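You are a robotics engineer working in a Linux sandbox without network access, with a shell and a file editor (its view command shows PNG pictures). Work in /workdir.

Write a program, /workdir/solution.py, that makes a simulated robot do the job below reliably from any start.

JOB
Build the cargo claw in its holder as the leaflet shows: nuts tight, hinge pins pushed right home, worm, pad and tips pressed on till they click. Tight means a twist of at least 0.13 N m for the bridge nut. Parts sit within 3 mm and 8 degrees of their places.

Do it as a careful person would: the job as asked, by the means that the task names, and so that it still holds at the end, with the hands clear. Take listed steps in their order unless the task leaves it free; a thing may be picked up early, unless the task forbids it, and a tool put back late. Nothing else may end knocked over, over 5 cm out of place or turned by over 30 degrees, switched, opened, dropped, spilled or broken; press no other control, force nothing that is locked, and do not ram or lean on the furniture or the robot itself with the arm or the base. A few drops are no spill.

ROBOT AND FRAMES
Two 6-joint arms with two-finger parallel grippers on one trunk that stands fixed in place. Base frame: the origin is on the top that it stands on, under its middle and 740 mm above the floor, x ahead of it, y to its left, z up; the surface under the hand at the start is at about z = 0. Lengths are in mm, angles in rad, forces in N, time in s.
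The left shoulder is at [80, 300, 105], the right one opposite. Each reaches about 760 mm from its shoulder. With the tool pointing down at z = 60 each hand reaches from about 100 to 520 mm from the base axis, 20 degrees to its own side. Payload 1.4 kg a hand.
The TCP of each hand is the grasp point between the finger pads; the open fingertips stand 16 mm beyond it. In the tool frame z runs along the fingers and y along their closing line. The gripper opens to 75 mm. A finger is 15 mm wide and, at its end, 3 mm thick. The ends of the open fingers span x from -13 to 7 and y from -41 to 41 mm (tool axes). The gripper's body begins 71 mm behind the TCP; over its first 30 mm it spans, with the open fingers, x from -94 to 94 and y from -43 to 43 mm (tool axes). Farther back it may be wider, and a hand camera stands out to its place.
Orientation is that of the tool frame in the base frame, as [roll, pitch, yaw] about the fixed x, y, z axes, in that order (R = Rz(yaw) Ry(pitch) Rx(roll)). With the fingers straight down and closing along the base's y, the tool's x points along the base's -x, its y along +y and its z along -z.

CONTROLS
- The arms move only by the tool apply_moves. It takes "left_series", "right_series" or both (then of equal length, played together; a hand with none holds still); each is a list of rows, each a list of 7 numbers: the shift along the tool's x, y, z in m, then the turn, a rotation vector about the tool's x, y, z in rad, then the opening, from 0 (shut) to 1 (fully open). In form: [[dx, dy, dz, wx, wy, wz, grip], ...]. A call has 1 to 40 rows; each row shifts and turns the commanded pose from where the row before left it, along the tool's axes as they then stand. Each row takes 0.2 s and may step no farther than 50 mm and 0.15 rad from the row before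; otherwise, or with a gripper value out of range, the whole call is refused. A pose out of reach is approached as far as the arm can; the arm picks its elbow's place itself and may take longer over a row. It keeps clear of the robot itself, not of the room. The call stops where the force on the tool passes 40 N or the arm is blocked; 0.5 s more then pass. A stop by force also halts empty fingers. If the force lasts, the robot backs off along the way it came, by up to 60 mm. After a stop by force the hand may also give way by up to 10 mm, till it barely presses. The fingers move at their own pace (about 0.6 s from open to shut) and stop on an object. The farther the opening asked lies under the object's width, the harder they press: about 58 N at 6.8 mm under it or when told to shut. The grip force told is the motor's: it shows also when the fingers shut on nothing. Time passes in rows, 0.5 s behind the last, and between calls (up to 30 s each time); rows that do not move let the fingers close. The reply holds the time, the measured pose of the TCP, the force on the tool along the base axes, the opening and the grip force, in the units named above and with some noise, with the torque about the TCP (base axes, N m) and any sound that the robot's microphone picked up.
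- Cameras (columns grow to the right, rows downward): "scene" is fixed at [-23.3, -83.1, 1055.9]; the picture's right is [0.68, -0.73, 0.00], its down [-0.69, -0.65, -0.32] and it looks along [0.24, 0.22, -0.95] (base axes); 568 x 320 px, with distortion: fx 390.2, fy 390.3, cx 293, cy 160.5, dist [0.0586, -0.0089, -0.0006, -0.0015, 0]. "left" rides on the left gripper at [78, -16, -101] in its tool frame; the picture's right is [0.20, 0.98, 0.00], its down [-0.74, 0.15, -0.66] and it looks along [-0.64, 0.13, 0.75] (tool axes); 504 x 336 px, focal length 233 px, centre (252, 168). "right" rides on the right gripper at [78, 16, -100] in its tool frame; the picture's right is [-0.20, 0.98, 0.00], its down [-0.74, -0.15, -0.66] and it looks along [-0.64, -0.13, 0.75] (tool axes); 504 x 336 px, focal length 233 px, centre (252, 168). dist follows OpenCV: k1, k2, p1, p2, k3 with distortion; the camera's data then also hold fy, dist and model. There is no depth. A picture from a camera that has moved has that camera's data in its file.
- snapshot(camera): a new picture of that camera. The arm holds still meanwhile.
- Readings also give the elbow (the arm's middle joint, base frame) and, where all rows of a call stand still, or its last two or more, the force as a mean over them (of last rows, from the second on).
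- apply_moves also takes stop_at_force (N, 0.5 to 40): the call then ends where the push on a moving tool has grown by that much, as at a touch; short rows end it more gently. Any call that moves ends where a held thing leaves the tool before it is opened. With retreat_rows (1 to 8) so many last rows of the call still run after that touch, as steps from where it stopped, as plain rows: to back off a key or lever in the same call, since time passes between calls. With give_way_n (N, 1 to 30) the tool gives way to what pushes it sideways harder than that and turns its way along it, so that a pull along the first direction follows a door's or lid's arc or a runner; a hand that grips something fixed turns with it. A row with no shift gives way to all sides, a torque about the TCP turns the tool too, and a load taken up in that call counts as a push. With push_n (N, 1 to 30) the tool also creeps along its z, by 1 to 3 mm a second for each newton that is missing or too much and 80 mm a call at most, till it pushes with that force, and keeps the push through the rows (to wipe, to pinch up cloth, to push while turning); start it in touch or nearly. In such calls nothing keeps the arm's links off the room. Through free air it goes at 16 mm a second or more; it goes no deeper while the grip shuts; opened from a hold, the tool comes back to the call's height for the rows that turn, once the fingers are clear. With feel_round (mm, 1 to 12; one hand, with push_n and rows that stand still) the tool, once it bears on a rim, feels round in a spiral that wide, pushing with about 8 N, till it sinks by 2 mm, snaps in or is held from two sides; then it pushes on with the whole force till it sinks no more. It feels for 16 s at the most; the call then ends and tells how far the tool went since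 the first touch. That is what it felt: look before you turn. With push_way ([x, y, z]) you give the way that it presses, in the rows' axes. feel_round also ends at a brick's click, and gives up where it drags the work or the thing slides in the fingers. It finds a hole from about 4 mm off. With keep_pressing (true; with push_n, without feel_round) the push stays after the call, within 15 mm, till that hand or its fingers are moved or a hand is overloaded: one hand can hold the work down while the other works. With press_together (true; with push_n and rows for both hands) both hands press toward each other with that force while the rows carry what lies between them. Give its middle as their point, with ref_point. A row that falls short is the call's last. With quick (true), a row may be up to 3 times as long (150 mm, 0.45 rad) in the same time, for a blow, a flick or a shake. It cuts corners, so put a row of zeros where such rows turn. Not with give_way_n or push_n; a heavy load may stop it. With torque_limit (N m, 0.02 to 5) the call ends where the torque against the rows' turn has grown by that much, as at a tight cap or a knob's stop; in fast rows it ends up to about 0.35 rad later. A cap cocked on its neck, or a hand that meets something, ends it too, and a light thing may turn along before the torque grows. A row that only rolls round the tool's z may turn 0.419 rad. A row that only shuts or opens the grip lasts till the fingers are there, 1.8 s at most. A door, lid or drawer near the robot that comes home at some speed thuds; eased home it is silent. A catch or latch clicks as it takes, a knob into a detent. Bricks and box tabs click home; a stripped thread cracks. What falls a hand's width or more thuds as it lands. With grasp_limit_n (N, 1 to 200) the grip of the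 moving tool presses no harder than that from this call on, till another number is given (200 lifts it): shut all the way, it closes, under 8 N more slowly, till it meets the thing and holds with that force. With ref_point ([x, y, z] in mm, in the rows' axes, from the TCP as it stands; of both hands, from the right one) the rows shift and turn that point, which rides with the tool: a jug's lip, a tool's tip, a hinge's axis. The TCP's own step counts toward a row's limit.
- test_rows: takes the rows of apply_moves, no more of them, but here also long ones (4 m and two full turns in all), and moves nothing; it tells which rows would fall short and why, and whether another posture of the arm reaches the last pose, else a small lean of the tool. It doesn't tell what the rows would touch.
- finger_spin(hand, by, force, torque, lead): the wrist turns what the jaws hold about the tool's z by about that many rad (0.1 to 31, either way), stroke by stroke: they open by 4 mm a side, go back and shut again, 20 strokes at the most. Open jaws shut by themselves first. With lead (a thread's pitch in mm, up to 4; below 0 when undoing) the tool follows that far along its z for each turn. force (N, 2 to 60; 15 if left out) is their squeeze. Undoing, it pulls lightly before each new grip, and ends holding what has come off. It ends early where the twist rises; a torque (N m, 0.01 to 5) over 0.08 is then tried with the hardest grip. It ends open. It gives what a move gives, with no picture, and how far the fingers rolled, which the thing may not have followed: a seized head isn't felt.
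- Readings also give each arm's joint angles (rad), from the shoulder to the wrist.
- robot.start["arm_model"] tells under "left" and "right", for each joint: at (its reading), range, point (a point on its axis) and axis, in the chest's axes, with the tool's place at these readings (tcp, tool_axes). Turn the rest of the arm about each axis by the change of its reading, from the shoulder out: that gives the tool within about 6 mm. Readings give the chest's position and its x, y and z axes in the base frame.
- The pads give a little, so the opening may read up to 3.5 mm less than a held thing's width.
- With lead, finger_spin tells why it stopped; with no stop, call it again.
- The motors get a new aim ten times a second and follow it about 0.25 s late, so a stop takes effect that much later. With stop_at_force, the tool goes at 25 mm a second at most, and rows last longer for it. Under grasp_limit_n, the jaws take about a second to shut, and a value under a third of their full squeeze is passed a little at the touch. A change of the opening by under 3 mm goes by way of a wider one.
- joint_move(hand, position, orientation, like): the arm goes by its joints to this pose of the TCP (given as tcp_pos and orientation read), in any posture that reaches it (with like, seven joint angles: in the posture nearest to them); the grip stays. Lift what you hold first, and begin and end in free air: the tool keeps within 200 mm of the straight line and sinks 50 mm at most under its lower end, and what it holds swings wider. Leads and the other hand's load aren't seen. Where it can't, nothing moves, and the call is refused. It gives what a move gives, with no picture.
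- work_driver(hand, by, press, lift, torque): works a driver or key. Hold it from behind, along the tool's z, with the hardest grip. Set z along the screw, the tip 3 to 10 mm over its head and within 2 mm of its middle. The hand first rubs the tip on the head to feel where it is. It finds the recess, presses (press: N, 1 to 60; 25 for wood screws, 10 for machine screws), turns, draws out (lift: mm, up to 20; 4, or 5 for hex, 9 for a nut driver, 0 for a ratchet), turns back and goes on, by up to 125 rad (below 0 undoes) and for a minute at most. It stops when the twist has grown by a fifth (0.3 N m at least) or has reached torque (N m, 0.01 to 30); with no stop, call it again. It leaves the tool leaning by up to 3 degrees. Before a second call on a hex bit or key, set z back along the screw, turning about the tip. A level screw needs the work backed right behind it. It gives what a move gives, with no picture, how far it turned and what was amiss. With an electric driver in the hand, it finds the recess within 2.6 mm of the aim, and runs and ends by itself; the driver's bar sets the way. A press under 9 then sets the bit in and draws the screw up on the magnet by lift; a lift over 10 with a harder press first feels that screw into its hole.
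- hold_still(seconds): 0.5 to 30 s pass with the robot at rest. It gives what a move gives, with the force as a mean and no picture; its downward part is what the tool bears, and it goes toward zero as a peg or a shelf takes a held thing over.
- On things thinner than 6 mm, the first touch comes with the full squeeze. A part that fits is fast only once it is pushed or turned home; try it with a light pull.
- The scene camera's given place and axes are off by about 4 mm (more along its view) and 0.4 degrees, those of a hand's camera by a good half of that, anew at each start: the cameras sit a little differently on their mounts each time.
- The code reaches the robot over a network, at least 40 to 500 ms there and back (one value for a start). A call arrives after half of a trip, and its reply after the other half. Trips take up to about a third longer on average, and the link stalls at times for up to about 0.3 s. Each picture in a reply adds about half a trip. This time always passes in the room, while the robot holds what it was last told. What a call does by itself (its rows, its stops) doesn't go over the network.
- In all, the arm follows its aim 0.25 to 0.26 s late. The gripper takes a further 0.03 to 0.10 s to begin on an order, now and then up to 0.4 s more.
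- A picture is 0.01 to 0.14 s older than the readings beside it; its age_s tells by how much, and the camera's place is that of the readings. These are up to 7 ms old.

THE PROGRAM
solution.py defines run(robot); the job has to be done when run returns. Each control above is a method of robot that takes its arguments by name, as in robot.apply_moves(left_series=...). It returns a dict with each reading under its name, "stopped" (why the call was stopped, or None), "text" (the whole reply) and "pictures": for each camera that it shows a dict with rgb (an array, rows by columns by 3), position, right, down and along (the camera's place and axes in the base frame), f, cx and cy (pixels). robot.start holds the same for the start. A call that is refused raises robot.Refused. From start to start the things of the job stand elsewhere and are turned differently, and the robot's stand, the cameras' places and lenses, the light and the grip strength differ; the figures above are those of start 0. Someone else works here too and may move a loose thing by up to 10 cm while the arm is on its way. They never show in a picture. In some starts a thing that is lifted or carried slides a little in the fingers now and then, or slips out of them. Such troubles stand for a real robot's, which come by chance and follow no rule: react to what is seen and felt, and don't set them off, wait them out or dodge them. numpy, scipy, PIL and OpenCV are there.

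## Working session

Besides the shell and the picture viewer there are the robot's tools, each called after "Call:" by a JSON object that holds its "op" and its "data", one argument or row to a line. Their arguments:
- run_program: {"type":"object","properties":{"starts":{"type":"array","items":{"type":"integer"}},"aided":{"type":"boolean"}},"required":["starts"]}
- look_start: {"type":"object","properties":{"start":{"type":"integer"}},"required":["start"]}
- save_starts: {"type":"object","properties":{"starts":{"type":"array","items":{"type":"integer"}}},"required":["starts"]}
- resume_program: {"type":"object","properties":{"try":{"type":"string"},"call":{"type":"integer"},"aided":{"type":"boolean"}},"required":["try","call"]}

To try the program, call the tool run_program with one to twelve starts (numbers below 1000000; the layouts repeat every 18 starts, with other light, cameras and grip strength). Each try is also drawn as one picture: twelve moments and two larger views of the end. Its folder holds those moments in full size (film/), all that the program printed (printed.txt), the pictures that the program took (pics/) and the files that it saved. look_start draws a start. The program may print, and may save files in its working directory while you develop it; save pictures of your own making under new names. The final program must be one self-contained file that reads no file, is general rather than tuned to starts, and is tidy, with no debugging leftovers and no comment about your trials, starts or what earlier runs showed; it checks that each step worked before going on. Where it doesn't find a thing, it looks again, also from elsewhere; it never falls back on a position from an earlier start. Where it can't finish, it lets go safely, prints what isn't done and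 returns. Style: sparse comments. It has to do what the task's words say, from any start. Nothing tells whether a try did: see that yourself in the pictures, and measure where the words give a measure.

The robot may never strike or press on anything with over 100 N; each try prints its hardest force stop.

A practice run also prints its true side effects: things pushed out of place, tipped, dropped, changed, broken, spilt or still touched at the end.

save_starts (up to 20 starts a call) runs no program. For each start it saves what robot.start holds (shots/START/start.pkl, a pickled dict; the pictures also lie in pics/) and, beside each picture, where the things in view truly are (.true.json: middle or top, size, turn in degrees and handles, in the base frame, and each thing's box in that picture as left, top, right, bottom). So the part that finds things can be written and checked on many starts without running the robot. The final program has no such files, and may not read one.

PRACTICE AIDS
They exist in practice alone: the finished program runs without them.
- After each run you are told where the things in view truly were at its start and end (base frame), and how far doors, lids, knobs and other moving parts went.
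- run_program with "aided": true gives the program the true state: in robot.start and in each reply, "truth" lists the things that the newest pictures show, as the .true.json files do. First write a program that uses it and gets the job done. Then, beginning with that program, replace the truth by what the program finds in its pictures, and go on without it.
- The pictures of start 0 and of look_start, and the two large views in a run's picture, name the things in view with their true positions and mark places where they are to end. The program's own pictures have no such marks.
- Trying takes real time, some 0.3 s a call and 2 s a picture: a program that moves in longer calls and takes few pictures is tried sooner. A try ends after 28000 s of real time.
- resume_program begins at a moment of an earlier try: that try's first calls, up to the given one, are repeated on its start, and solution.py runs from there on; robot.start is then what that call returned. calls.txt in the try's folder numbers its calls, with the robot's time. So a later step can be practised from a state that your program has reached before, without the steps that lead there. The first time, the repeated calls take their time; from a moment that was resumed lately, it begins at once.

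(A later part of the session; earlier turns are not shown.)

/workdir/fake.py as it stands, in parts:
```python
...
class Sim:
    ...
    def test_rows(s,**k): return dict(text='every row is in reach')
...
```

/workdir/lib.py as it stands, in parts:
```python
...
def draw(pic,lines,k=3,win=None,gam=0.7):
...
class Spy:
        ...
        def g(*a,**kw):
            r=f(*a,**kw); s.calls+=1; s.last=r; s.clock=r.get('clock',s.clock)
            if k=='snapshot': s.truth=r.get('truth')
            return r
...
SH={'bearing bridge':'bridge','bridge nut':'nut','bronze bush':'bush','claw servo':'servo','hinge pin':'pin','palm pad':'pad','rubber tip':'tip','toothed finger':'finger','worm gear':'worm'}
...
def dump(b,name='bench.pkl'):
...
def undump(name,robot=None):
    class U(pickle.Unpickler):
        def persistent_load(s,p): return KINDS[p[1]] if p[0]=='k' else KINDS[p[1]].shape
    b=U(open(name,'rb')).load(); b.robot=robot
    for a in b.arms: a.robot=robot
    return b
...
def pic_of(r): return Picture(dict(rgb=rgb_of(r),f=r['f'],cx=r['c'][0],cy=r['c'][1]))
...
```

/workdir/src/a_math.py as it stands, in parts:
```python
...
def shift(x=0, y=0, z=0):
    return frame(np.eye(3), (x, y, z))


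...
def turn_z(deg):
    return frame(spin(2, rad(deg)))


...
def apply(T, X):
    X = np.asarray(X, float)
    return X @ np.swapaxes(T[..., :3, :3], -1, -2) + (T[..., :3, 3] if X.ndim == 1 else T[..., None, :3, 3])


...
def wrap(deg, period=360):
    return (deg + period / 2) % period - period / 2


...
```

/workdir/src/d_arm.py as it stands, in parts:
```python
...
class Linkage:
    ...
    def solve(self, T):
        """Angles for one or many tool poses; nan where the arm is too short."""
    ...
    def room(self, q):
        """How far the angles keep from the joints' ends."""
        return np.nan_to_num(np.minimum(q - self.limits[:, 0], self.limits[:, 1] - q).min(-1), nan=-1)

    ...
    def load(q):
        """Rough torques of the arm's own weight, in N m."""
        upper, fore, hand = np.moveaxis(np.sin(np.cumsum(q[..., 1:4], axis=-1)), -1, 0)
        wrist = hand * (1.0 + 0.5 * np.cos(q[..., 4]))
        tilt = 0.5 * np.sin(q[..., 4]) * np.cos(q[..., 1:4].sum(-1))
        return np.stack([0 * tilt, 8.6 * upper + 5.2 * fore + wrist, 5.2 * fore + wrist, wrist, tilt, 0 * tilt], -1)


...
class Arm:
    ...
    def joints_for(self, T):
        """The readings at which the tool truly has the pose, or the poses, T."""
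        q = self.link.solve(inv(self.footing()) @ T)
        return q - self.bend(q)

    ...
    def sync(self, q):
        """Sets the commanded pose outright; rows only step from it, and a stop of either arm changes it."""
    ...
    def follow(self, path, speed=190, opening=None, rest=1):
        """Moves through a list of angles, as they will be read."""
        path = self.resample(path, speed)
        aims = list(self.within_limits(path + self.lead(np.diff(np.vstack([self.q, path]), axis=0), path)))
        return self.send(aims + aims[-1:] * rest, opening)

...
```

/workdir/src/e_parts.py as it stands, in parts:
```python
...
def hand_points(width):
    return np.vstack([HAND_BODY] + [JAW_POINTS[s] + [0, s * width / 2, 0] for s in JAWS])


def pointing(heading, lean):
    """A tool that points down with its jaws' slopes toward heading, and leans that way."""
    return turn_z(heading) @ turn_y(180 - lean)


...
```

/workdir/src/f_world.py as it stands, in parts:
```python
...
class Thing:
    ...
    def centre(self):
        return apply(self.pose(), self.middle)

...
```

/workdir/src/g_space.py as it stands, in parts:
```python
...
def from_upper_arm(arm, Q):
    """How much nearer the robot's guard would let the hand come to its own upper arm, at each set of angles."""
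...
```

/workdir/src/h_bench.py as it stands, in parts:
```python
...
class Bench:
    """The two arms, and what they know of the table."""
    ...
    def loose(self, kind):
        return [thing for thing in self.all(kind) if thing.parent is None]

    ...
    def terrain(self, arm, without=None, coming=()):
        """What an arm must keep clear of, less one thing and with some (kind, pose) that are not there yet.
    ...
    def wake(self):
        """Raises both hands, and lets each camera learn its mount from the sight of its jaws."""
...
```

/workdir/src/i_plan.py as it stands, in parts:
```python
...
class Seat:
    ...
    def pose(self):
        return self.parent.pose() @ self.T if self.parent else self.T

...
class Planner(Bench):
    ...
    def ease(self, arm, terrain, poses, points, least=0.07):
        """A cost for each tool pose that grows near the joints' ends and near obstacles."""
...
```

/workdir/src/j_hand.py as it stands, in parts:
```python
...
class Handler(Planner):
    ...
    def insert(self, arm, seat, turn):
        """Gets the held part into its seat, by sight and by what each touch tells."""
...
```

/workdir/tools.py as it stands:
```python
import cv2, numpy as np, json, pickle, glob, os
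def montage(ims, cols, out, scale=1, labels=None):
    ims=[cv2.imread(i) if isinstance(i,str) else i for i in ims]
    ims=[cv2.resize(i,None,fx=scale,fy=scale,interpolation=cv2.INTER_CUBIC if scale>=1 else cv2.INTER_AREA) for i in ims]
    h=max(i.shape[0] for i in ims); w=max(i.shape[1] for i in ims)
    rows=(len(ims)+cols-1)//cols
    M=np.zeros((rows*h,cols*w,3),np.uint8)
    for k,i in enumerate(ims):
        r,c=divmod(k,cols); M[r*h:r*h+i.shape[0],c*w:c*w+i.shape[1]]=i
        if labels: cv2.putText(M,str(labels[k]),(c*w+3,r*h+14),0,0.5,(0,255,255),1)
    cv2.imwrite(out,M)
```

View /workdir/v/a.png

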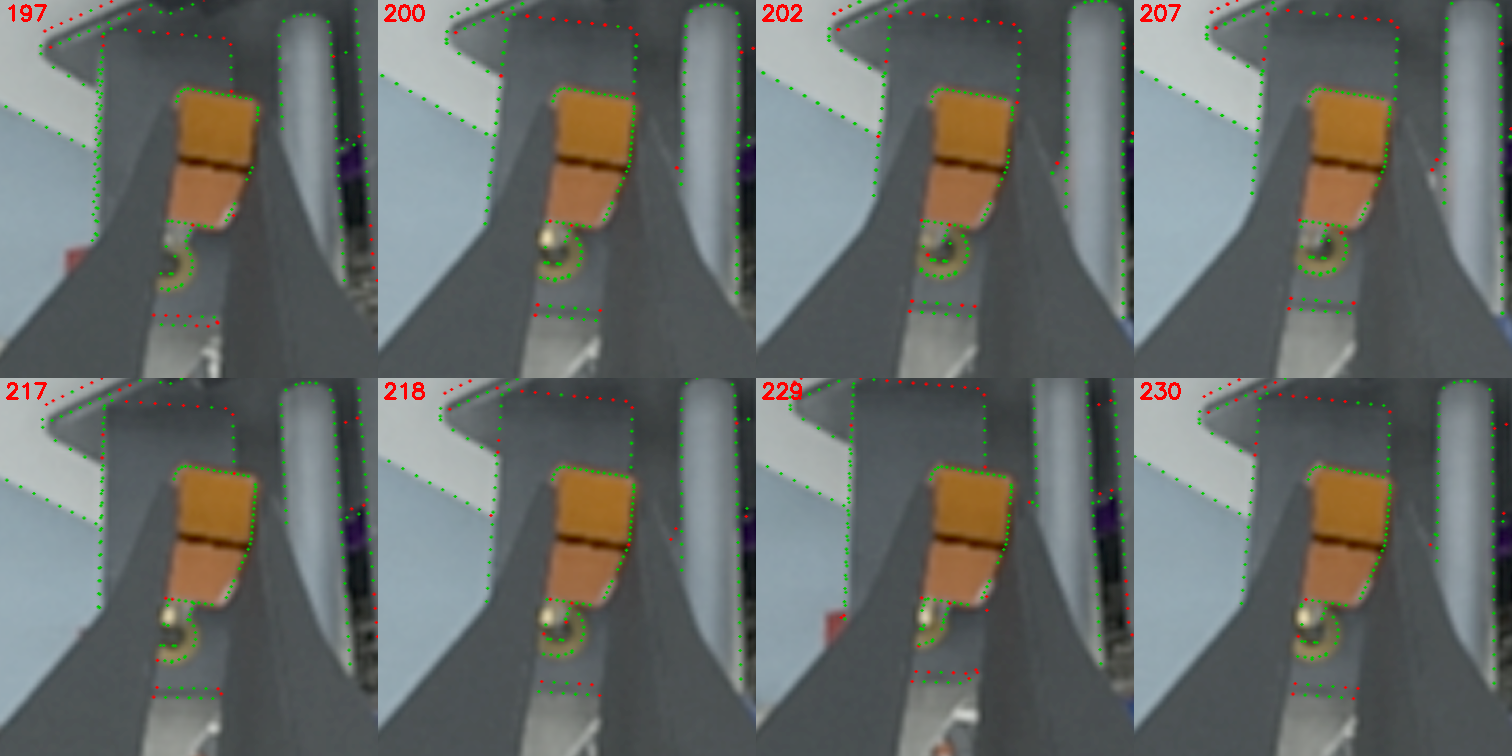

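```bash
cd /workdir; cat lib.py | head -120; ls runs/021_start26 runs/021_start22 runs/021_start21 | head -60 | tr '\n' ' '; cat t20.py; cat drive.py
```

```text
import glob,os,sys,pickle,time
sys.path.insert(0,'/workdir')
for _f in sorted(glob.glob('/workdir/src/*.py')): exec(compile(open(_f).read(),_f,'exec'))
from tools import montage
np.set_printoptions(precision=2,suppress=True,linewidth=170)
def draw(pic,lines,k=3,win=None,gam=0.7):
    im=pic.rgb[:,:,::-1]
    if win is None: win=(0,0,504,336)
    x0,y0,w,h=win
    M=np.array([[k,0,-k*x0+(k-1)/2],[0,k,-k*y0+(k-1)/2]],float)
    o=cv2.warpAffine(im,M,(int(w*k),int(h*k)),flags=cv2.INTER_CUBIC); o=(255*np.clip(o/230.,0,1)**gam).astype(np.uint8)
    for uv,c in lines:
        for i,p in enumerate(uv):
            q=M@[p[0],p[1],1]
            if abs(q).max()>1e4: continue
            cc=c if isinstance(c,tuple) else ((0,200,0) if c[i]>0.3 else (0,0,255))
            cv2.circle(o,(int(q[0]*8),int(q[1]*8)),8,cc,-1,cv2.LINE_AA,3)
    return o
def fituv(f): return (f.line.pic.project(apply(f.T,f.line.X)),f.w)
class Fake:
    def __init__(s,n): s.start=pickle.load(open(f'/workdir/shots/{n}/start.pkl','rb'))
DOWN=np.diag([-1,1,-1.])
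def lean(a,t,p=(0,0,0),roll=0): return frame((turn_z(a)@turn_y(-t)@turn_z(roll))[:3,:3]@DOWN,p)
def which(robot):
    p=robot.start['pictures']['scene']['position']
    return int(np.argmin([np.linalg.norm(pickle.load(open(f'/workdir/shots/{s}/start.pkl','rb'))['pictures']['scene']['position']-p) for s in range(18)]))
def notes(t): return [l for l in t.split('\n') if l.strip() and not any(l.startswith(k) for k in ('clock','left_','right_','chest')) and 'allow a turn' not in l and l!='taken' and not l.startswith(('stops so far','hardest press'))]
LOG=open('log.txt','w') if 'runs' in os.getcwd() else sys.stdout
def log(*a): print(*a,file=LOG,flush=True)
RECORD=[]; FITS=[]
class Spy:
    "wraps the robot: keeps the last truth"
    def __init__(s,robot): s.r=robot; s.start=robot.start; s.Refused=robot.Refused; s.truth=robot.start.get('truth'); s.clock=0; s.calls=0
    def __getattr__(s,k):
        f=getattr(s.r,k)
        def g(*a,**kw):
            r=f(*a,**kw); s.calls+=1; s.last=r; s.clock=r.get('clock',s.clock)
            if k=='snapshot': s.truth=r.get('truth')
            return r
        return g
def record(v,b,**kw):
    A=v.arm; os.makedirs('mine',exist_ok=True); j=os.path.abspath('mine/%03d.png'%len(RECORD)); cv2.imwrite(j,v.pic.rgb[:,:,::-1],[cv2.IMWRITE_PNG_COMPRESSION,1])
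    RECORD.append(dict(h=A.name,png=j,f=v.pic.f,c=v.pic.centre+0.5,q=[a.q.copy() for a in b.arms],way=A.way.copy(),w=[a.width for a in b.arms],truth=b.robot.truth,C=A.camera()[0],**kw))
def replay(b,r):
    for a,q,w in zip(b.arms,r['q'],r['w']): a.note(a.link.pose(q)); a.width=w
    A=b.arms[r['h']=='right']; A.way=r['way'].copy()
    return A,Picture(dict(rgb=rgb_of(r),f=r['f'],cx=r['c'][0],cy=r['c'][1]))
def refine(builder,P,obs,fixed=(),iters=4,psig=3.0,wide=2.0,verbose=True):
    """obs: list of dict(pic,T,T0,cov,others). joint fit of parameters and poses"""
    keys=[k for k in P if k not in fixed]; P=dict(P); P0=dict(P)
    for it in range(iters):
        sh=Shape(builder(P)); dV=[]
        for k in keys:
            Q=dict(P); Q[k]+=0.01; dV.append((np.vstack([V for V,_ in builder(Q)])-sh.V)/0.01)
        dV=np.array(dV); A=np.eye(len(keys))/psig**2; b=np.array([(P0[k]-P[k]) for k in keys])/psig**2; sc=[]
        for o in obs:
            f=Fit(o['pic'],sh,o['T0'],o['cov'],o.get('others',()),o['T'],(wide if it<iters-2 else 1.2,),step=o.get('step',2.5))
            o['T']=f.T; o['fit']=f; l=f.line; sc.append(f.score)
            if f.count<6: continue
            r,w,J=l.match(f.T,wide*0.7 if it<iters-2 else 0.8)
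            e=sh.ends[l.edge]; dX=dV[:,e[:,0]]*(1-l.t)[None,:,None]+dV[:,e[:,1]]*l.t[None,:,None]
            K=np.einsum('knj,nj->nk',dX,J[:,:3]); pr=inv(o['cov'])
            Hjj=J.T@(J*w[:,None])+pr; Hjk=J.T@(K*w[:,None]); gj=J.T@(w*r)-pr@untwist(inv(o['T0'])@f.T)
            A+=K.T@(K*w[:,None])-Hjk.T@np.linalg.solve(Hjj,Hjk); b+=K.T@(w*r)-Hjk.T@np.linalg.solve(Hjj,gj)
        d=np.linalg.solve(A,b)
        for k,x in zip(keys,d): P[k]+=x
    sd=np.sqrt(np.diag(inv(A)))
    if verbose: print('score',np.mean(sc).round(3),', '.join('%s=%.2f'%(k,P[k])+('?' if s>0.25 else '') for k,s in zip(keys,sd)))
    return P
def G(p): return type('o',(),p)
SH={'bearing bridge':'bridge','bridge nut':'nut','bronze bush':'bush','claw servo':'servo','hinge pin':'pin','palm pad':'pad','rubber tip':'tip','toothed finger':'finger','worm gear':'worm'}
def tpose(t):
    "pose of my model from a truth entry (upright things)"
    n=SH[t['name']]; c=t['centre']; y=t['yaw']; T=shift(c[0],c[1],t['foot_top_z'][0])
    if n=='servo': return T@turn_z(y+90)@shift(0,-10.1)
    if n=='finger': return T@turn_z(y)@shift(1.3)
    if n=='bridge': return T@turn_z(y+90)
    if n=='pin': return shift(*c)@turn_z(y+90)@shift(1)
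    return T@turn_z(y)
class Rec:
    def __init__(s,d): s.start=pickle.load(open(d+'/start.pkl','rb')); s.rec=pickle.load(open(d+'/rec.pkl','rb'))
    def truths(s):
        T={}
        for r in s.rec:
            for t in r['truth'] or []:
                if t['name'] in SH: T[(t['name'],tuple(t['centre']))]=t
        return [T[k] for k in sorted(T)]
DBG=[]
def spy_views(b):
    "record every view"
    old=View.__init__
    def init(v,arm,things,pic=None):
        old(v,arm,things,pic)
        if pic is None: record(v,b,tag=sys._getframe(1).f_code.co_name,clock=b.robot.clock)
    View.__init__=init
def truth_error(b,TR):
    o=[]
    for th in b.things:
        m=[t for t in TR if SH.get(t['name'])==th.kind.name and norm(tpose(t)[:3,3]-th.pose()[:3,3])<25]
        if m:
            e=tpose(m[0])[:3,3]-th.pose()[:3,3]; dy=0 if th.kind.round else wrap(yaw_of(tpose(m[0]))-yaw_of(th.pose()),360/len(th.kind.turns) if th.kind is not PIN else 360)
            if norm(e)>3.5 or abs(dy)>4: o.append('%s e%.0f y%.0f'%(th.kind.name,norm(e),dy))
        else: o.append('%s@%s/%.0f'%(th.kind.name,th.pose()[:2,3].round().astype(int),yaw_of(th.pose())))
    return ' '.join(o)
def dump(b,name='bench.pkl'):
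    r=b.robot; b.robot=None
    for a in b.arms: a.robot=None
    class P(pickle.Pickler):
        def persistent_id(s,o):
            if isinstance(o,Kind): return ('k',o.name)
            if isinstance(o,Shape):
                for k in KINDS.values():
                    if k.shape is o: return ('s',k.name)
    P(open(name,'wb')).dump(b); b.robot=r
    for a in b.arms: a.robot=r
def undump(name,robot=None):
    class U(pickle.Unpickler):
        def persistent_load(s,p): return KINDS[p[1]] if p[0]=='k' else KINDS[p[1]].shape
    b=U(open(name,'rb')).load(); b.robot=robot
    for a in b.arms: a.robot=robot
runs/021_start21: bench.pkl bench151.pkl bench176.pkl bench206.pkl bench237.pkl bench263.pkl bench289.pkl bench463.pkl calls.txt end.pkl film film.png log.txt mine pics printed.txt rec.pkl solution.py start.pkl  runs/021_start22: bench.pkl bench1005.pkl bench1061.pkl bench1193.pkl bench1225.pkl bench1255.pkl bench1286.pkl bench134.pkl bench162.pkl bench203.pkl bench232.pkl bench258.pkl bench446.pkl bench722.pkl bench747.pkl bench838.pkl bench867.pkl bench895.pkl bench948.pkl bench99.pkl calls.txt end.pkl film film.png log.txt mine pics printed.txt rec.pkl solution.py start.pkl  runs/021_start26: bench.pkl bench117.pkl bench159.pkl bench191.pkl bench216.pkl import sys; ARG=sys.argv[1:]; sys.argv=sys.argv[:1]
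from fake import *
import fake
exec(open('fake2.py').read().split("def recover")[0].split("SEAT={}")[1])
lib.log=lambda *a:print(*a) if 'relay' in str(a[0]) else None
CASES=[(1,'tip',[345.37,-463.09,7.4],[0.83,-0.56,0],[0.03,0.05,1]),(4,'tip',[318.58,51.87,21.97],[-0.61,0.79,0],[0,0,1]),
(3,'bridge',[134.38,26.2,11.76],[0.98,-0.21,0.06],[0.21,0.96,-0.19]),(13,'finger',[439.82,119.15,26.91],[0.92,-0.16,0.36],[0.36,-0.05,-0.93]),
(1,'finger',[418.37,-270.7,10.93],[0.77,-0.63,-0.13],[-0.61,-0.78,0.14]),(4,'finger',[134.96,-11.07,5.23],[0.64,0.77,0.01],[0.77,-0.64,0.01])]
for i in map(int,ARG[0].split(',')):
    n,k,p,z,x=CASES[i]; kind=KINDS[k]
    B=fake.B=undump(f'runs/019_start{n}/end.pkl',Sim(n)); B.shunned=[]; B.ghosts=[]
    for t in B.things: t.gap=WIDE
    for a in B.arms: a.held=None; a.read=lambda r:None; a.send([B.parked(a)],12)
    B.things[:]=[t for t in B.things if not isinstance(t.parent,Arm) and norm(t.centre()-p)>20]
    z=unit(np.array(z,float)); y=unit(np.cross(z,x)); R=np.array([np.cross(y,z),y,z]).T
    part=Thing(B.belief,kind,frame(R,p-R@kind.middle),spread(1,1)); B.things.append(part)
    S=seats_of(B)[k]; t0=time.time(); o=[]
    print('CASE',i,n,k,p,'holder',B.holder.centre().round(),'ends',B.ends,'low',apply(part.pose(),kind.shape.V)[:,2].min())
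    for arm in B.hands:
        st=sum([B.stances(arm,B.terrain(arm,part),kind,part.pose(),kind.turns,kind.grips[kind.widths==w],w+WIDE,B.lift(part)) for w in np.unique(kind.widths)],[])
        g=np.vstack([kind.grips[kind.widths==w] for w in np.unique(kind.widths)]); ok=np.isfinite([s.cost for s in st])
        print('  ',arm.name,sorted({(round(angle(T[:3,2],-UP)),round(s.cost)) for T,s in zip(g,st) if np.isfinite(s.cost)}))
    m=B.next_move(part,S[0])
    print('  ->','%.1f'%m.cost, '' if m is NO_MOVE else ('seat' if m.seat.parent else 'up' if kind.stands(m.seat.T) else 'side',round(angle(m.hold[:3,2],-UP)),m.seat.pose()[:3,3].round()),'cpu %.0f'%(time.time()-t0),flush=True)
import sys; sys.path.insert(0,'/workdir')
from lib import *
import traceback,resource
CAP=2350
class Cap(Exception): pass
def run(robot):
    robot=Spy(robot); b=Job(robot); pickle.dump(robot.start,open('start.pkl','wb')); spy_views(b)
    pins,send=Job.fit_pins,Arm.send
    def snd(a,*k,**o):
        if robot.clock>CAP: raise Cap()
        return send(a,*k,**o)
    def pin(b,seats):
        try: pins(b,seats)
        except Setback as e: log('FAILED %.0f'%robot.clock,'pins',e)
        except Cap: raise
        except Exception: log('CRASH',traceback.format_exc()[-900:])
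    Job.fit_pins,Arm.send=pin,snd
    try:
        b.wake(); b.attempt(b.survey,3); dump(b)
        log('SURVEY',robot.clock,[a.name for a in b.hands],b.ends,{k.name:len(b.all(k)) for k in PARTS if len(b.all(k))!=k.count})
        try:
            for step in b.build(): log('DONE %.0f'%robot.clock,step)
        except Setback as e: log('FAILED %.0f'%robot.clock,e)
        b.finish()
    except Cap: log('CAPPED')
    except Exception: log('CRASH',traceback.format_exc()[-900:])
    log('END',robot.clock,len(RECORD),'cpu %.0f'%time.process_time(),'rss',resource.getrusage(0).ru_maxrss//1000)
    pickle.dump(RECORD,open('rec.pkl','wb')); dump(b,'end.pkl')
```

```bash
cd /workdir; ./lg 021_start26 "released 1087" 30 "nudge|travel| #" | cut -c1-200;  ./lg 021_start22 "released 188" 30 "nudge|travel" | cut -c1-200; grep -n -i "test_rows" runs/021_start26/calls.txt | tail -30 | cut -c1-200
```

```text
 released 1087 pin True -0.0 0.2 0 -0.1 0.0 -0.4 true 367 156 62 yaw 45.0 z 55.0 70.0 
CHECKPOINT 653 1087.0 cpu 71
 costs 2.3 3.4 2.8 40.0 40.0 40.0 2.3 3.9 2.8 
 relay 24.9 
 relay 20.9 
 relay 20.7 inf 
 relay 22 19.1 
 relay inf 20.3 
SETBACK 1087 the pin cannot be reached
 fallen 0.8 0.8 145.8 280.6 7.1 0.0 0.1 1 1 0.0 -0.0 sunk 0.0
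 fallen 0.8 0.8 145.8 280.6 7.1 0.0 0.1 1 1 0.0 -0.0 sunk 0.0
 fallen 0.8 0.8 145.7 280.7 7.0 0.0 0.1 0.9 1 0.0 -0.0 sunk 0.0
 fallen 0.8 0.8 145.7 280.7 7.0 0.0 0.1 0.9 1 0.0 -0.0 sunk 0.0
 fallen 0.8 0.8 145.9 280.7 7.0 0.0 0.1 0.9 1 0.0 -0.0 sunk 0.0
 fallen 0.8 0.8 145.8 280.8 6.7 0.0 0.1 0.9 1 0.0 -0.0 sunk 0.0
 fallen 0.8 0.8 145.1 281.5 5.3 0.2 0.0 0.9 0.9 0.1 -0.2 sunk 0.0
 fallen 0.8 0.8 145.9 280.7 7.0 0.0 0.1 0.9 1 0.0 -0.0 sunk 0.0
 fallen 0.8 0.8 145.9 280.8 6.7 0.0 -0.9 0.2 1 0.0 -0.0 sunk 0.0
 fallen 0.8 0.8 145.8 280.6 7.1 0.0 0.1 1 1 0.0 -0.0 sunk 0.0
 fallen 0.8 0.8 145.7 280.7 7.0 0.0 0.1 0.9 1 0.0 -0.0 sunk 0.0
 fallen 0.8 0.8 145.9 280.7 7 0.0 0.2 0.9 1 0.0 -0.0 sunk 0.0
 fallen 0.8 0.8 145.8 280.6 7.2 -0.0 0.9 -0.1 1 0.0 0 sunk 0.0
 fallen 0.8 0.8 145.7 280.7 7 0.0 0.1 0.9 1 0.0 -0.0 sunk 0.0
 fallen 0.8 0.8 145.9 280.7 6.8 -0.0 1 -0.1 1 0.0 -0.0 sunk 0.0
 fallen 0.8 0.8 145.8 280.6 7.1 0.0 0.1 1 1 0.0 -0.0 sunk 0.0
 fallen 0.8 0.8 145.7 280.6 7.1 -0.0 -0.0 -1 1 0.0 -0.0 sunk 0.0
 fallen 0.4 0.0 144.8 279.7 -5.8 -0.1 -0.0 -0.9 -0.9 -0.0 0.1 sunk 12.9
 fallen 0.3 0.0 148.1 279.9 -4.0 0.0 0.0 1 -1 -0.0 0.0 sunk 7.3
FOUND 1137 pin 0.8 True 145.8 280.6 6.3 0 0 1 1 0.0 0 true 145 281 6 yaw -90.0 z 0.0 12.0 
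 costs 2.6 3.7 3.0 2.5 4.2 3.1 40.0 40.0 40.0 
 released 1881 pin True 0.0 -0.0 -0.0 1.1 -0.2 -0.1 true 302 125 62 yaw 136.0 z 55.0 70.0 
CHECKPOINT 1061 1881.0 cpu 216
 relay inf 
 relay 21 
 relay 23.8 24 20.6 20.2 23.8 inf inf 
 relay 21.5 22.7 20.8 inf 
 relay inf 23.9 
 relay inf 21.3 20.5 20.6 21.3 21.8 20.5 20.2 
MOVE 1881 pin left 20.2 125 236 6 -> 245 245 6 lean 30 -2.5 0 3.8 0 0 17.8 
 #228 pin:0.8/1.5 
SETBACK 1899 the pin has to be reached another way
 relay 
 relay 
 relay 20.2 20.3 24 20 
 relay inf 
 relay 20.3 
SETBACK 1899 the pin cannot be reached
 spot #229 113.5 234.7 7.4 True False
 glimpse #230 1 113.4 235 6.6 
 glimpse #231 2 113.4 235.1 5.9 
 glimpse #232 3 113.4 235.3 6.5 
 fallen 0.8 0.7 124.9 236.7 5.8 0 -0.0 1 1 0.0 0 sunk 0.0
 fallen 0.8 0.7 124.9 236.7 5.7 0.0 -0.0 1 1 0.0 0 sunk 0.0
 fallen 0.7 0.7 125.0 236.6 6.1 -0.0 -0.0 1 1 0.0 0.0 sunk 0.0
 fallen 0.8 0.7 124.9 236.7 5.8 0 -0.0 1 1 0.0 0 sunk 0.0
 fallen 0.7 0.7 125.0 236.6 6.1 -0.0 -0.0 1 1 0.0 0.0 sunk 0.0
 fallen 0.7 0.7 125.0 236.6 6.0 -0.0 -0.0 1 1 0.0 0.0 sunk 0.0
 fallen 0.7 0.7 124.9 236.6 6.0 -0.0 -0.0 1 1 0.0 0.0 sunk 0.0
 fallen 0.8 0.7 124.9 236.7 5.8 0 -0.0 1 1 0.0 0 sunk 0.0
 fallen 0.8 0.7 125.0 236.6 6.1 -0.0 -0.0 1 1 0.0 0.0 sunk 0.0
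217:217 286.8 s test_rows
218:218 286.8 s test_rows
396:396 719.0 s test_rows
397:397 719.0 s test_rows
422:422 758.2 s test_rows
423:423 758.3 s test_rows
443:443 790.5 s test_rows
444:444 790.6 s test_rows
472:472 833.9 s test_rows
473:473 834.0 s test_rows
497:497 871.6 s test_rows
498:498 871.7 s test_rows
534:534 917.8 s test_rows
535:535 917.9 s test_rows
568:568 957.3 s test_rows
569:569 957.4 s test_rows
598:598 1000.5 s test_rows
599:599 1000.6 s test_rows
620:620 1030.6 s test_rows
621:621 1030.7 s test_rows
654:654 1095.5 s test_rows
681:681 1157.8 s test_rows
799:799 1401.7 s test_rows
800:800 1401.8 s test_rows
836:836 1456.0 s test_rows
837:837 1456.0 s test_rows
873:873 1504.1 s test_rows
874:874 1504.2 s test_rows
907:907 1547.5 s test_rows
908:908 1547.6 s test_rows
```

```bash
cd /workdir; cat > t30.py <<'E'
from lib import *
import json
rows=[]
for n in range(18):
    seen={}
    for d in glob.glob('runs/0[12]*_start*'):
        s=int(d.split('start')[1])
        if s%18==n and os.path.exists(d+'/rec.pkl') and int(d[5:8])>=16:
            R=pickle.load(open(d+'/rec.pkl','rb'))
            for r in R[:30]:
                for t in r['truth'] or []:
                    if t['name'] in SH and t['centre'][2]<30: seen.setdefault((t['name'],round(t['centre'][0]/30),round(t['centre'][1]/30)),(s,t))
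    for s,t in seen.values():
        c=np.array(t['centre'][:2],float)
        for b in ([60,300],[60,-300],[0,0]):
            r=norm(c-b)
            if r<(150 if b[0] else 130): print(n,s,SH[t['name']],c,'base',b,'r %.0f'%r,'axis vs radial %.0f'%wrap(t['yaw']+90-np.degrees(np.arctan2(*(c-b)[::-1])),360))
E
python t30.py; grep -n "def wrap" -A3 src/*.py lib.py; cat t26.py | head -30
```

```text
0 18 bridge [ 124. -173.] base [60, -300] r 142 axis vs radial 50
0 18 pin [153. 364.] base [60, 300] r 113 axis vs radial -8
0 18 pin [140. 211.] base [60, 300] r 120 axis vs radial 53
3 21 worm [ 86. -47.] base [0, 0] r 98 axis vs radial -131
3 21 nut [ 182. -250.] base [60, -300] r 132 axis vs radial -94
4 22 pin [129. 239.] base [60, 300] r 92 axis vs radial 46
5 5 pin [171. 250.] base [60, 300] r 122 axis vs radial 38
6 6 bridge [ 162. -288.] base [60, -300] r 103 axis vs radial -13
7 7 bridge [ 179. -349.] base [60, -300] r 129 axis vs radial 140
8 26 pin [145. 281.] base [60, 300] r 87 axis vs radial 13
8 26 pin [163. 234.] base [60, 300] r 122 axis vs radial 41
8 26 bridge [  48. -118.] base [0, 0] r 127 axis vs radial -3
8 26 pin [162. 191.] base [60, 300] r 149 axis vs radial 69
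9 9 pin [133. 190.] base [60, 300] r 132 axis vs radial 61
10 10 pin [117.  29.] base [0, 0] r 121 axis vs radial -48
10 10 worm [ 121. -412.] base [60, -300] r 128 axis vs radial -173
11 11 pin [145. 186.] base [60, 300] r 142 axis vs radial 46
12 30 bridge [ 141. -424.] base [60, -300] r 148 axis vs radial 104
12 30 pin [152. 246.] base [60, 300] r 107 axis vs radial 67
12 30 worm [114. -55.] base [0, 0] r 127 axis vs radial 32
13 13 pin [177. 218.] base [60, 300] r 143 axis vs radial 11
14 14 pin [166. 207.] base [60, 300] r 141 axis vs radial 25
14 14 bush [ 155. -352.] base [60, -300] r 108 axis vs radial -60
15 15 pin [167. 250.] base [60, 300] r 118 axis vs radial 28
15 15 pin [145. 192.] base [60, 300] r 137 axis vs radial 46
16 16 pin [131. 181.] base [60, 300] r 139 axis vs radial 78
src/a_math.py:106:def wrap(deg, period=360):
src/a_math.py-107-    return (deg + period / 2) % period - period / 2
src/a_math.py-108-
src/a_math.py-109-
from lib import *
b=undump('runs/019_start0/bench367.pkl'); arm=b.arms[0]
HP=HAND_BODY
def seg(X,a,b):
    t=np.clip((X-a)@(b-a)/((b-a)@(b-a)),0,1); return norm(X-a-t[:,None]*(b-a),axis=1),t
def feat(a,q):
    T=a.link.pose(q); P=a.link.points(q); X=apply(T,HP); o=[]; v=[]
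    for name,m in (('cam',HP[:,0]>20),('body',HP[:,0]<=20)):
        for A,B in ((P[0],P[1]),(a.link.base,a.link.base+[0,0,80])):
            d,t=seg(X[m],A,B); k=d.argmin(); v.append(d[k]); o.append('%3.0f t%.2f %-15s'%(d[k],t[k],HP[m][k].round().astype(int)))
    return v,' | '.join(o),q[1:3].round(2)
for i,l in enumerate(open('runs/020_start0/printed.txt')):
    m=re.search(r'lean (\d+) \S+ \[(.*?)\] (\d) .*short by (\S+) mm',l)
    if m and i%2==0: print('REF',m[3],m[4],*feat(arm,np.array(m[2].split(),float))[1:])
O=[]
for d in sorted(glob.glob('runs/018_*')+glob.glob('runs/019_*')):
    R=pickle.load(open(d+'/rec.pkl','rb')); b=undump(d+'/end.pkl'); O.append([])
    for i,r in enumerate(R):
        k=int(r['h']=='right'); O[-1].append(feat(b.arms[k],r['q'][k])+(d[5:]+' '+r['tag'],))
for j in range(4):
    print(j)
    for f in sorted([min(o,key=lambda f:f[0][j]) for o in O],key=lambda f:f[0][j])[:5]: print('OK        ',*f[1:])
```

```bash
cd /workdir; ./lg 021_start26 "SETBACK 1087" 80 "fallen" | head -0; grep -n -A12 "SETBACK 1087" runs/021_start26/log.txt | grep -v fallen | cut -c1-120 | head; python - <<'E'
from lib import *
R=pickle.load(open('runs/021_start26/rec.pkl','rb'))
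ids=[i for i,r in enumerate(R) if 1087<r['clock']<1160]; print(ids,[R[i]['h'] for i in ids])
ims=[draw(pic_of(R[i]),[],1.5) for i in ids[:4]]
cv2.imwrite('v/a.png',np.vstack([np.hstack(ims[:2]),np.hstack(ims[2:4])]))
E
```

```text
557:SETBACK 1087 the pin cannot be reached
558-  travel left [10.0, 20.0]
559-  travel right [20.0]
560-  spot #131 [134.48 280.56   6.72] True False
561-  travel right [20.0]
562-  travel left [20.0]
563-  glimpse #132 1 [134.26 280.03   8.47]
564-  travel left [20.0, 17.581370602873037]
565-  glimpse #133 2 [134.27 280.     8.6 ]
566-  travel left [20.0]
[131, 132, 133, 134] ['right', 'left', 'left', 'right']
```

View /workdir/v/a.png

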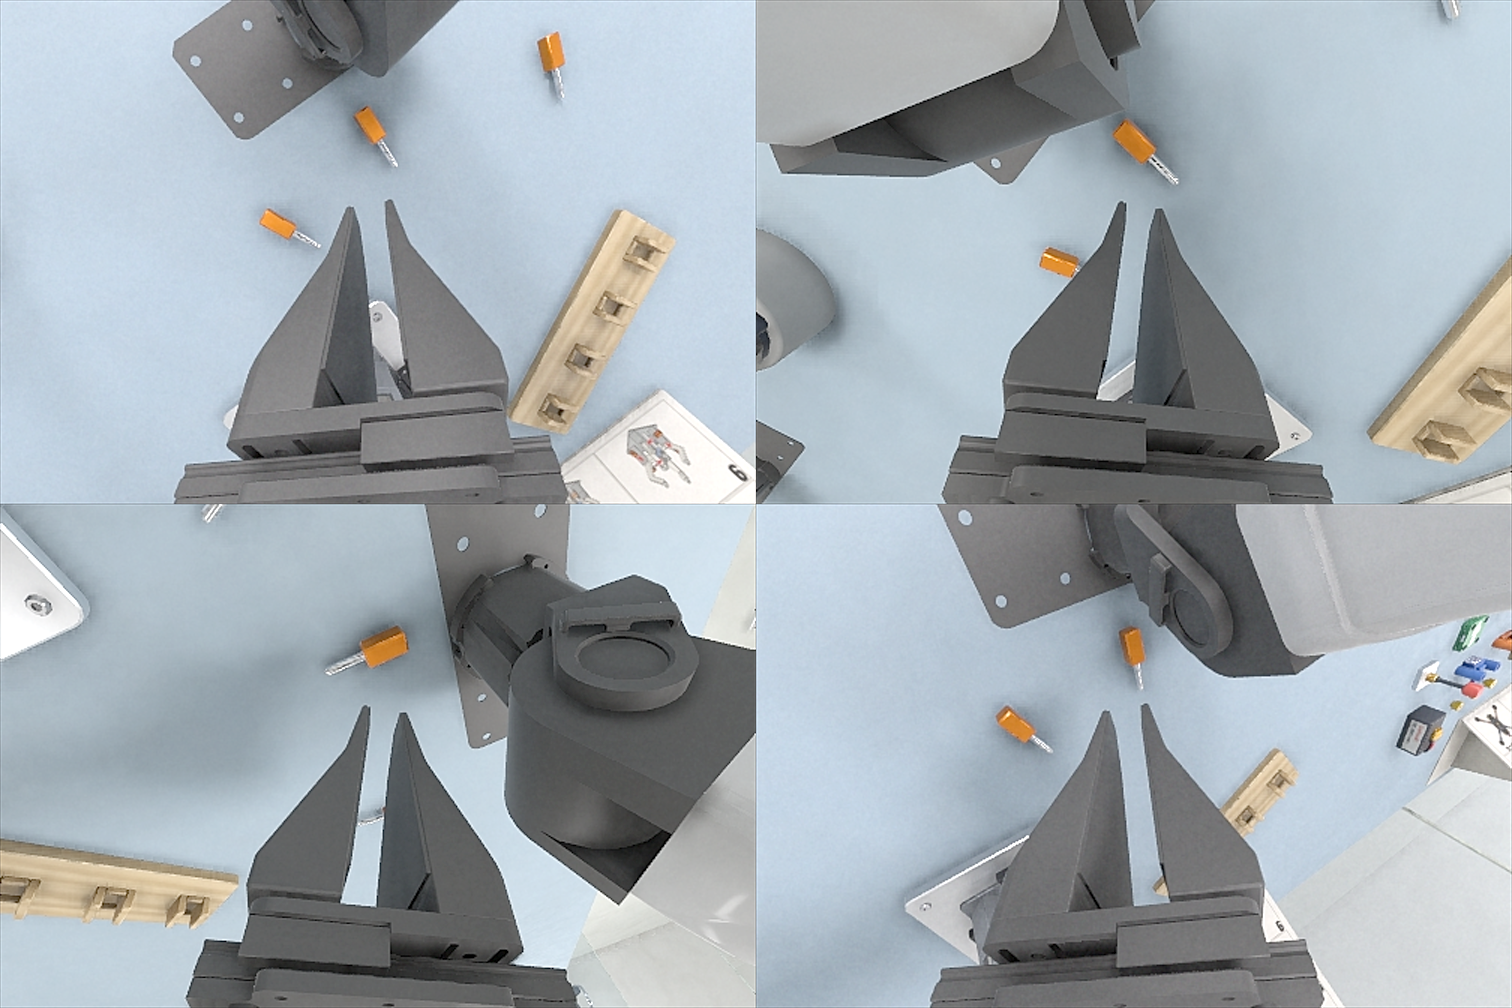

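```bash
cd /workdir; cat > t31.py <<'E'
from lib import *
for run,p in (('021_start26',(145,281)),('021_start22',(125,236)),('021_start18',(151,364)),('021_start18',(139,210))):
    f={'021_start26':'bench653.pkl','021_start22':'bench1061.pkl','021_start18':'bench.pkl'}[run]
    B=undump(f'runs/{run}/{f}'); B.shunned=[]
    if run.endswith('18'): B.things[:]=[t for t in B.things if t.kind in (HOLDER,RACK,PIN)]
    part=min(B.loose(PIN),key=lambda t:norm(t.centre()[:2]-p)); W=part.pose()
    print(run,part.centre().round(),'x',W[:3,0])
    for arm,park in ((B.arms[0],0.15),(B.arms[1],0.15),(B.arms[1],1.2)):
        Bench.parked=lambda s,a:np.array([park*np.sign(a.link.base[1]),-0.45,1.25,1.6,0,0])
        ter=B.terrain(arm,part)
        for x,w in ((-14,11.8),(-4,11.8),(12,4.2)):
            keys=list(itertools.product((0,180),range(-90,91,15),range(-45,61,5)))
            P=np.array([W@shift(x,0,-2)@pointing(h+s,l)@shift(*-PINCH) for h,s,l in keys])
            P[:,2,3]+=3.8-apply(P,PINCH)[:,2]+TABLE
            c=B.ease(arm,ter,P,hand_points(w+14)[::2]); g=from_upper_arm(arm,np.nan_to_num(arm.joints_for(P)))
            o=[]
            for s in range(-90,91,15):
                m=np.array([k[1]==s for k in keys])&np.isfinite(c)
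                if m.any():
                    k=np.flatnonzero(m)[(c+np.interp(g,[0,8,18,35],[8,2.5,.5,0]))[m].argmin()]; o.append('%d:%.1f/g%d/h%dl%d'%(s,c[k],g[k],keys[k][0],keys[k][2]))
            print(' ',arm.name,park,x,' '.join(o))
E
ls runs/021_start26 | grep bench | tr '\n' ' '; python t31.py
```

```text
bench.pkl bench117.pkl bench159.pkl bench191.pkl bench216.pkl bench242.pkl bench418.pkl bench471.pkl bench530.pkl bench567.pkl bench597.pkl bench653.pkl bench832.pkl bench84.pkl bench869.pkl bench906.pkl bench934.pkl 021_start26 [146. 281.   6.] x [1.   0.01 0.  ]
  left 0.15 -14 
  left 0.15 -4 
  left 0.15 12 
  right 0.15 -14 
  right 0.15 -4 
  right 0.15 12 
  right 1.2 -14 
  right 1.2 -4 
  right 1.2 12 
021_start22 [125. 236.   6.] x [1.   0.08 0.  ]
  left 0.15 -14 
  left 0.15 -4 
  left 0.15 12 
  right 0.15 -14 
  right 0.15 -4 
  right 0.15 12 
  right 1.2 -14 
  right 1.2 -4 
  right 1.2 12 
021_start18 [151. 362.   6.] x [0.87 0.5  0.  ]
  left 0.15 -14 
  left 0.15 -4 
  left 0.15 12 
  right 0.15 -14 
  right 0.15 -4 
  right 0.15 12 
  right 1.2 -14 
  right 1.2 -4 
  right 1.2 12 
021_start18 [139. 208.   6.] x [0.99 0.1  0.  ]
  left 0.15 -14 
  left 0.15 -4 
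  left 0.15 12 
  right 0.15 -14 
  right 0.15 -4 
  right 0.15 12 
  right 1.2 -14 
  right 1.2 -4 
  right 1.2 12 
```

```bash
cd /workdir; sed -i 's/shift(x,0,-2)/shift(x,0,3.8)/; /P\[:,2,3\]+=/d' t31.py; python t31.py
```

```text
021_start26 [146. 281.   6.] x [1.   0.01 0.  ]
  left 0.15 -14 
  left 0.15 -4 -90:3.8/g0/h0l-40 0:2.3/g1/h0l-40 90:3.8/g0/h180l-40
  left 0.15 12 -90:1.0/g13/h0l-35 -75:1.0/g11/h0l-30 -15:1.0/g6/h0l-35 0:0.6/g13/h0l-40 15:1.1/g4/h0l-40 45:1.5/g2/h0l-30 60:0.6/g12/h0l-30 75:1.0/g11/h0l-40 90:1.0/g13/h180l-35
  right 0.15 -14 
  right 0.15 -4 
  right 0.15 12 
  right 1.2 -14 -45:4.0/g93/h180l45
  right 1.2 -4 -60:3.8/g156/h180l45 -45:1.3/g81/h180l45
  right 1.2 12 -90:0.8/g200/h180l45 -75:0.5/g182/h180l45 -60:1.0/g147/h180l45 -45:4.3/g54/h180l45 75:1.1/g77/h0l30 90:0.8/g200/h0l45
021_start22 [125. 236.   6.] x [1.   0.08 0.  ]
  left 0.15 -14 -75:0.7/g8/h0l-40 15:1.7/g2/h0l-40
  left 0.15 -4 -90:3.8/g0/h0l-40 -75:0.8/g7/h0l-40 0:3.8/g1/h0l-30 15:1.7/g7/h0l-35 30:1.0/g10/h0l-40 45:1.8/g2/h0l-40 75:3.8/g0/h180l-40 90:3.8/g0/h180l-40
  left 0.15 12 -90:0.8/g7/h0l-40 -75:1.0/g10/h0l-40 -15:1.5/g2/h0l-35 0:0.9/g5/h0l-40 15:0.6/g12/h0l-35 30:0.6/g19/h0l-35 45:0.7/g15/h0l-40 60:1.0/g19/h180l-35 75:0.7/g11/h180l-40 90:0.8/g7/h180l-40
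  right 0.15 -14 -90:0.8/g219/h180l45 -75:0.9/g211/h180l45 -60:3.8/g197/h180l45 90:0.8/g219/h0l45
  right 0.15 -4 -90:0.5/g219/h180l45 -75:0.5/g210/h180l45 -60:3.8/g194/h180l45 75:3.6/g221/h0l45 90:0.5/g219/h0l45
  right 0.15 12 -90:0.5/g217/h180l45 -75:0.5/g207/h180l45 -60:1.0/g189/h180l45 60:3.6/g215/h0l45 75:0.8/g221/h0l45 90:0.5/g217/h0l45
  right 1.2 -14 -45:1.1/g161/h180l45 -30:1.4/g71/h180l45
  right 1.2 -4 -75:1.6/g210/h180l45 -60:1.0/g194/h180l45 -45:1.1/g137/h180l40 -30:1.3/g72/h0l-35
  right 1.2 12 -90:0.5/g217/h180l45 -75:0.5/g195/h180l40 -60:0.6/g173/h180l40 -45:0.8/g123/h180l40 -30:2.2/g17/h0l-30 60:3.7/g162/h0l30 75:0.8/g221/h0l45 90:0.5/g217/h0l45
021_start18 [151. 362.   6.] x [0.87 0.5  0.  ]
  left 0.15 -14 -90:2.0/g2/h180l-15 -75:1.0/g5/h0l-35 -60:3.8/g0/h0l-20 -15:3.8/g0/h0l-35 0:1.0/g9/h0l-35 15:2.0/g1/h0l-30 75:1.0/g9/h0l-15 90:2.0/g2/h0l-15
  left 0.15 -4 -90:1.0/g10/h180l-15 -75:1.0/g6/h180l-20 -60:1.0/g9/h0l-20 -15:1.8/g2/h0l-30 0:1.0/g17/h0l-35 15:1.0/g10/h0l-30 60:3.8/g13/h0l-5 75:1.0/g17/h0l-15 90:1.0/g10/h0l-15
  left 0.15 12 -90:0.4/g21/h180l-10 -75:1.0/g17/h180l-20 -60:1.0/g18/h0l-15 -45:0.9/g23/h0l-15 -15:1.0/g9/h0l-25 0:0.5/g24/h0l-30 15:1.0/g17/h0l-25 60:0.6/g25/h0l-5 75:0.4/g22/h0l-5 90:0.4/g21/h0l-10
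  right 0.15 -14 
  right 0.15 -4 
  right 0.15 12 
  right 1.2 -14 
  right 1.2 -4 
  right 1.2 12 
021_start18 [139. 208.   6.] x [0.99 0.1  0.  ]
  left 0.15 -14 -90:0.5/g27/h0l-40 -75:0.5/g31/h0l-40 -60:0.7/g32/h0l-40 -45:1.0/g13/h0l-30 -30:1.0/g10/h0l-25 -15:1.6/g24/h0l-20 0:0.6/g34/h0l-25 15:0.5/g22/h0l-20 30:1.0/g18/h0l-30 45:0.9/g19/h180l-15 60:0.6/g17/h180l-10 75:1.0/g10/h180l-30 90:0.5/g27/h180l-40
  left 0.15 -4 -90:0.5/g27/h0l-40 -75:0.5/g34/h0l-40 -60:0.5/g24/h0l-30 -45:1.0/g18/h0l-30 -30:3.7/g6/h0l-20 -15:0.9/g21/h0l-20 0:0.6/g36/h0l-20 15:0.4/g28/h0l-20 30:1.0/g22/h0l-25 45:0.4/g18/h180l-15 60:0.4/g25/h180l-15 75:1.0/g22/h180l-40 90:0.5/g27/h180l-40
  left 0.15 12 -90:0.5/g30/h0l-40 -75:0.5/g32/h0l-35 -60:0.4/g24/h0l-25 -45:1.6/g15/h0l-20 -30:0.9/g10/h0l-20 -15:0.9/g19/h0l-20 0:0.6/g37/h0l-15 15:0.4/g36/h0l-15 30:0.5/g24/h0l-10 45:0.4/g25/h180l-20 60:0.4/g37/h180l-20 75:0.5/g28/h180l-40 90:0.5/g30/h180l-40
  right 0.15 -14 -90:0.3/g217/h180l40 -75:0.3/g211/h180l40 -60:0.4/g200/h180l40 -45:0.7/g174/h180l40 -30:0.8/g131/h0l-30 45:0.9/g198/h0l35 60:0.8/g216/h0l40 75:0.3/g219/h0l40 90:0.3/g217/h0l40
  right 0.15 -4 -90:0.3/g216/h180l40 -75:0.3/g210/h180l40 -60:0.6/g185/h180l35 -45:1.0/g156/h180l35 -30:1.1/g115/h0l-25 45:0.9/g198/h0l35 60:0.5/g216/h0l40 75:0.3/g219/h0l40 90:0.3/g216/h0l40
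  right 0.15 12 -90:0.3/g215/h180l40 -75:0.4/g208/h180l40 -60:0.9/g162/h180l30 -45:1.8/g128/h180l30 -30:1.2/g96/h0l-25 30:1.0/g193/h0l40 45:0.5/g208/h0l40 60:0.3/g216/h0l40 75:0.3/g218/h0l40 90:0.3/g215/h0l40
  right 1.2 -14 -90:0.5/g221/h180l45 -75:0.5/g211/h180l40 -60:0.6/g200/h180l40 -45:0.7/g162/h180l35 -30:0.8/g131/h0l-30 75:0.4/g223/h0l45 90:0.5/g221/h0l45
  right 1.2 -4 -90:0.3/g221/h180l45 -75:0.4/g216/h180l45 -60:0.6/g185/h180l35 -45:0.7/g140/h180l30 -30:0.8/g115/h0l-25 45:1.0/g83/h0l15 60:0.9/g172/h0l25 75:0.4/g219/h0l40 90:0.3/g221/h0l45
  right 1.2 12 -90:0.3/g215/h180l40 -75:0.4/g197/h180l35 -60:0.6/g138/h180l25 -45:1.1/g107/h180l25 -30:0.9/g88/h0l-20 30:3.8/g107/h0l20 45:0.6/g71/h0l15 60:0.3/g206/h0l35 75:0.3/g218/h0l40 90:0.3/g215/h0l40
```

```bash
cd /workdir; cat > solution.py <<'E'
import sys; sys.path.insert(0,'/workdir')
from lib import *
def run(robot):
    robot=Spy(robot); b=Job(robot); b.wake(); out=[]
    L,R=b.arms
    def probe(arm,T):
        q=arm.link.solve(T)
        if not arm.link.room(q)>0.03: return None
        above=np.r_[q[0],-0.2,1.1,1.6,q[4:]]
        rows=arm.rows([*np.linspace(arm.aim,above,7)[1:],*np.linspace(above,q,7)[1:]],26)
        return q,robot.test_rows(**{arm.name+'_series':rows})['text']
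    pins=[shift(146,281,6.5),shift(125,236,6.5)@turn_z(5),shift(151,362,6.5)@turn_z(30),shift(139,208,6.5)@turn_z(6)]
    for arm,park in ((L,0.15),(R,0.15),(R,1.2),(R,1.7)):
        if arm is R:
            L.follow([np.array([park,-0.45,1.25,1.6,0,0])],rest=3); L.sync(L.q)
        arm.sync(arm.q)
        for i,W in enumerate(pins):
            for x in (-14,-3,14):
                for s in (-60,-45,-30,0,30) if arm is R else (-30,0,30,60):
                    got=0
                    for h,l in ((180,40),(180,30),(0,-30),(0,40)) if arm is R else ((0,-35),(0,-20)):
                        T=W@shift(x,0,3.8)@pointing(h+s,l)@shift(*-PINCH)
                        if abs(T[2,1])>0.5 or got>1: continue
                        r=probe(arm,T)
                        if r: out.append((arm.name,park,i,x,s,h,l,*r)); got+=1
    pickle.dump(out,open('probe.pkl','wb')); print(len(out))
E
```

```text
(no output)
```

Call:
{"op": "run_program", "data": {
  "starts": [26],
  "aided": true
}}

```text
start 26: the program ran to its end; ended at 47 s after 278 calls; force stops 0; side effects: none; picture: runs/022_start26/film.png
truly, at the start (base frame, mm): claw servo middle [230.0, -77.0, 22.0], turned -151.0 degrees; bronze bush middle [96.0, -149.0, 5.0], turned 85.0 degrees; toothed finger middle [370.0, 434.0, 61.0], turned 31.0 degrees; hinge pin middle [180.0, 429.0, 6.0], turned -101.0 degrees; toothed finger middle [399.0, 384.0, 61.0], turned 31.0 degrees; hinge pin middle [145.0, 281.0, 6.0], turned -90.0 degrees; toothed finger middle [427.0, 338.0, 61.0], turned 31.0 degrees; hinge pin middle [163.0, 234.0, 6.0], turned -82.0 degrees; toothed finger middle [459.0, 284.0, 61.0], turned 31.0 degrees; worm gear middle [448.0, 162.0, 16.0], turned -29.0 degrees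; bridge nut middle [288.0, -200.0, 7.0], turned -24.0 degrees; palm pad middle [428.0, -262.0, 8.0], turned 163.0 degrees; rubber tip middle [462.0, 12.0, 10.0], turned 19.0 degrees; rubber tip middle [370.0, -225.0, 10.0], turned 69.0 degrees; rubber tip middle [482.0, -130.0, 10.0], turned 50.0 degrees; finger rest middle [415.0, 359.0, 13.0], turned -59.0 degrees
truly, at the end (base frame, mm): bronze bush middle [96.0, -149.0, 5.0], turned 85.0 degrees; toothed finger middle [370.0, 434.0, 61.0], turned 31.0 degrees; hinge pin middle [180.0, 429.0, 6.0], turned -101.0 degrees; toothed finger middle [399.0, 384.0, 61.0], turned 31.0 degrees; hinge pin middle [145.0, 281.0, 6.0], turned -90.0 degrees; toothed finger middle [427.0, 338.0, 61.0], turned 31.0 degrees; hinge pin middle [163.0, 234.0, 6.0], turned -82.0 degrees; toothed finger middle [459.0, 284.0, 61.0], turned 31.0 degrees; worm gear middle [448.0, 162.0, 16.0], turned -29.0 degrees; palm pad middle [428.0, -262.0, 8.0], turned 163.0 degrees; rubber tip middle [462.0, 12.0, 10.0], turned 19.0 degrees; rubber tip middle [370.0, -225.0, 10.0], turned 69.0 degrees; rubber tip middle [482.0, -130.0, 10.0], turned 50.0 degrees
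252
```

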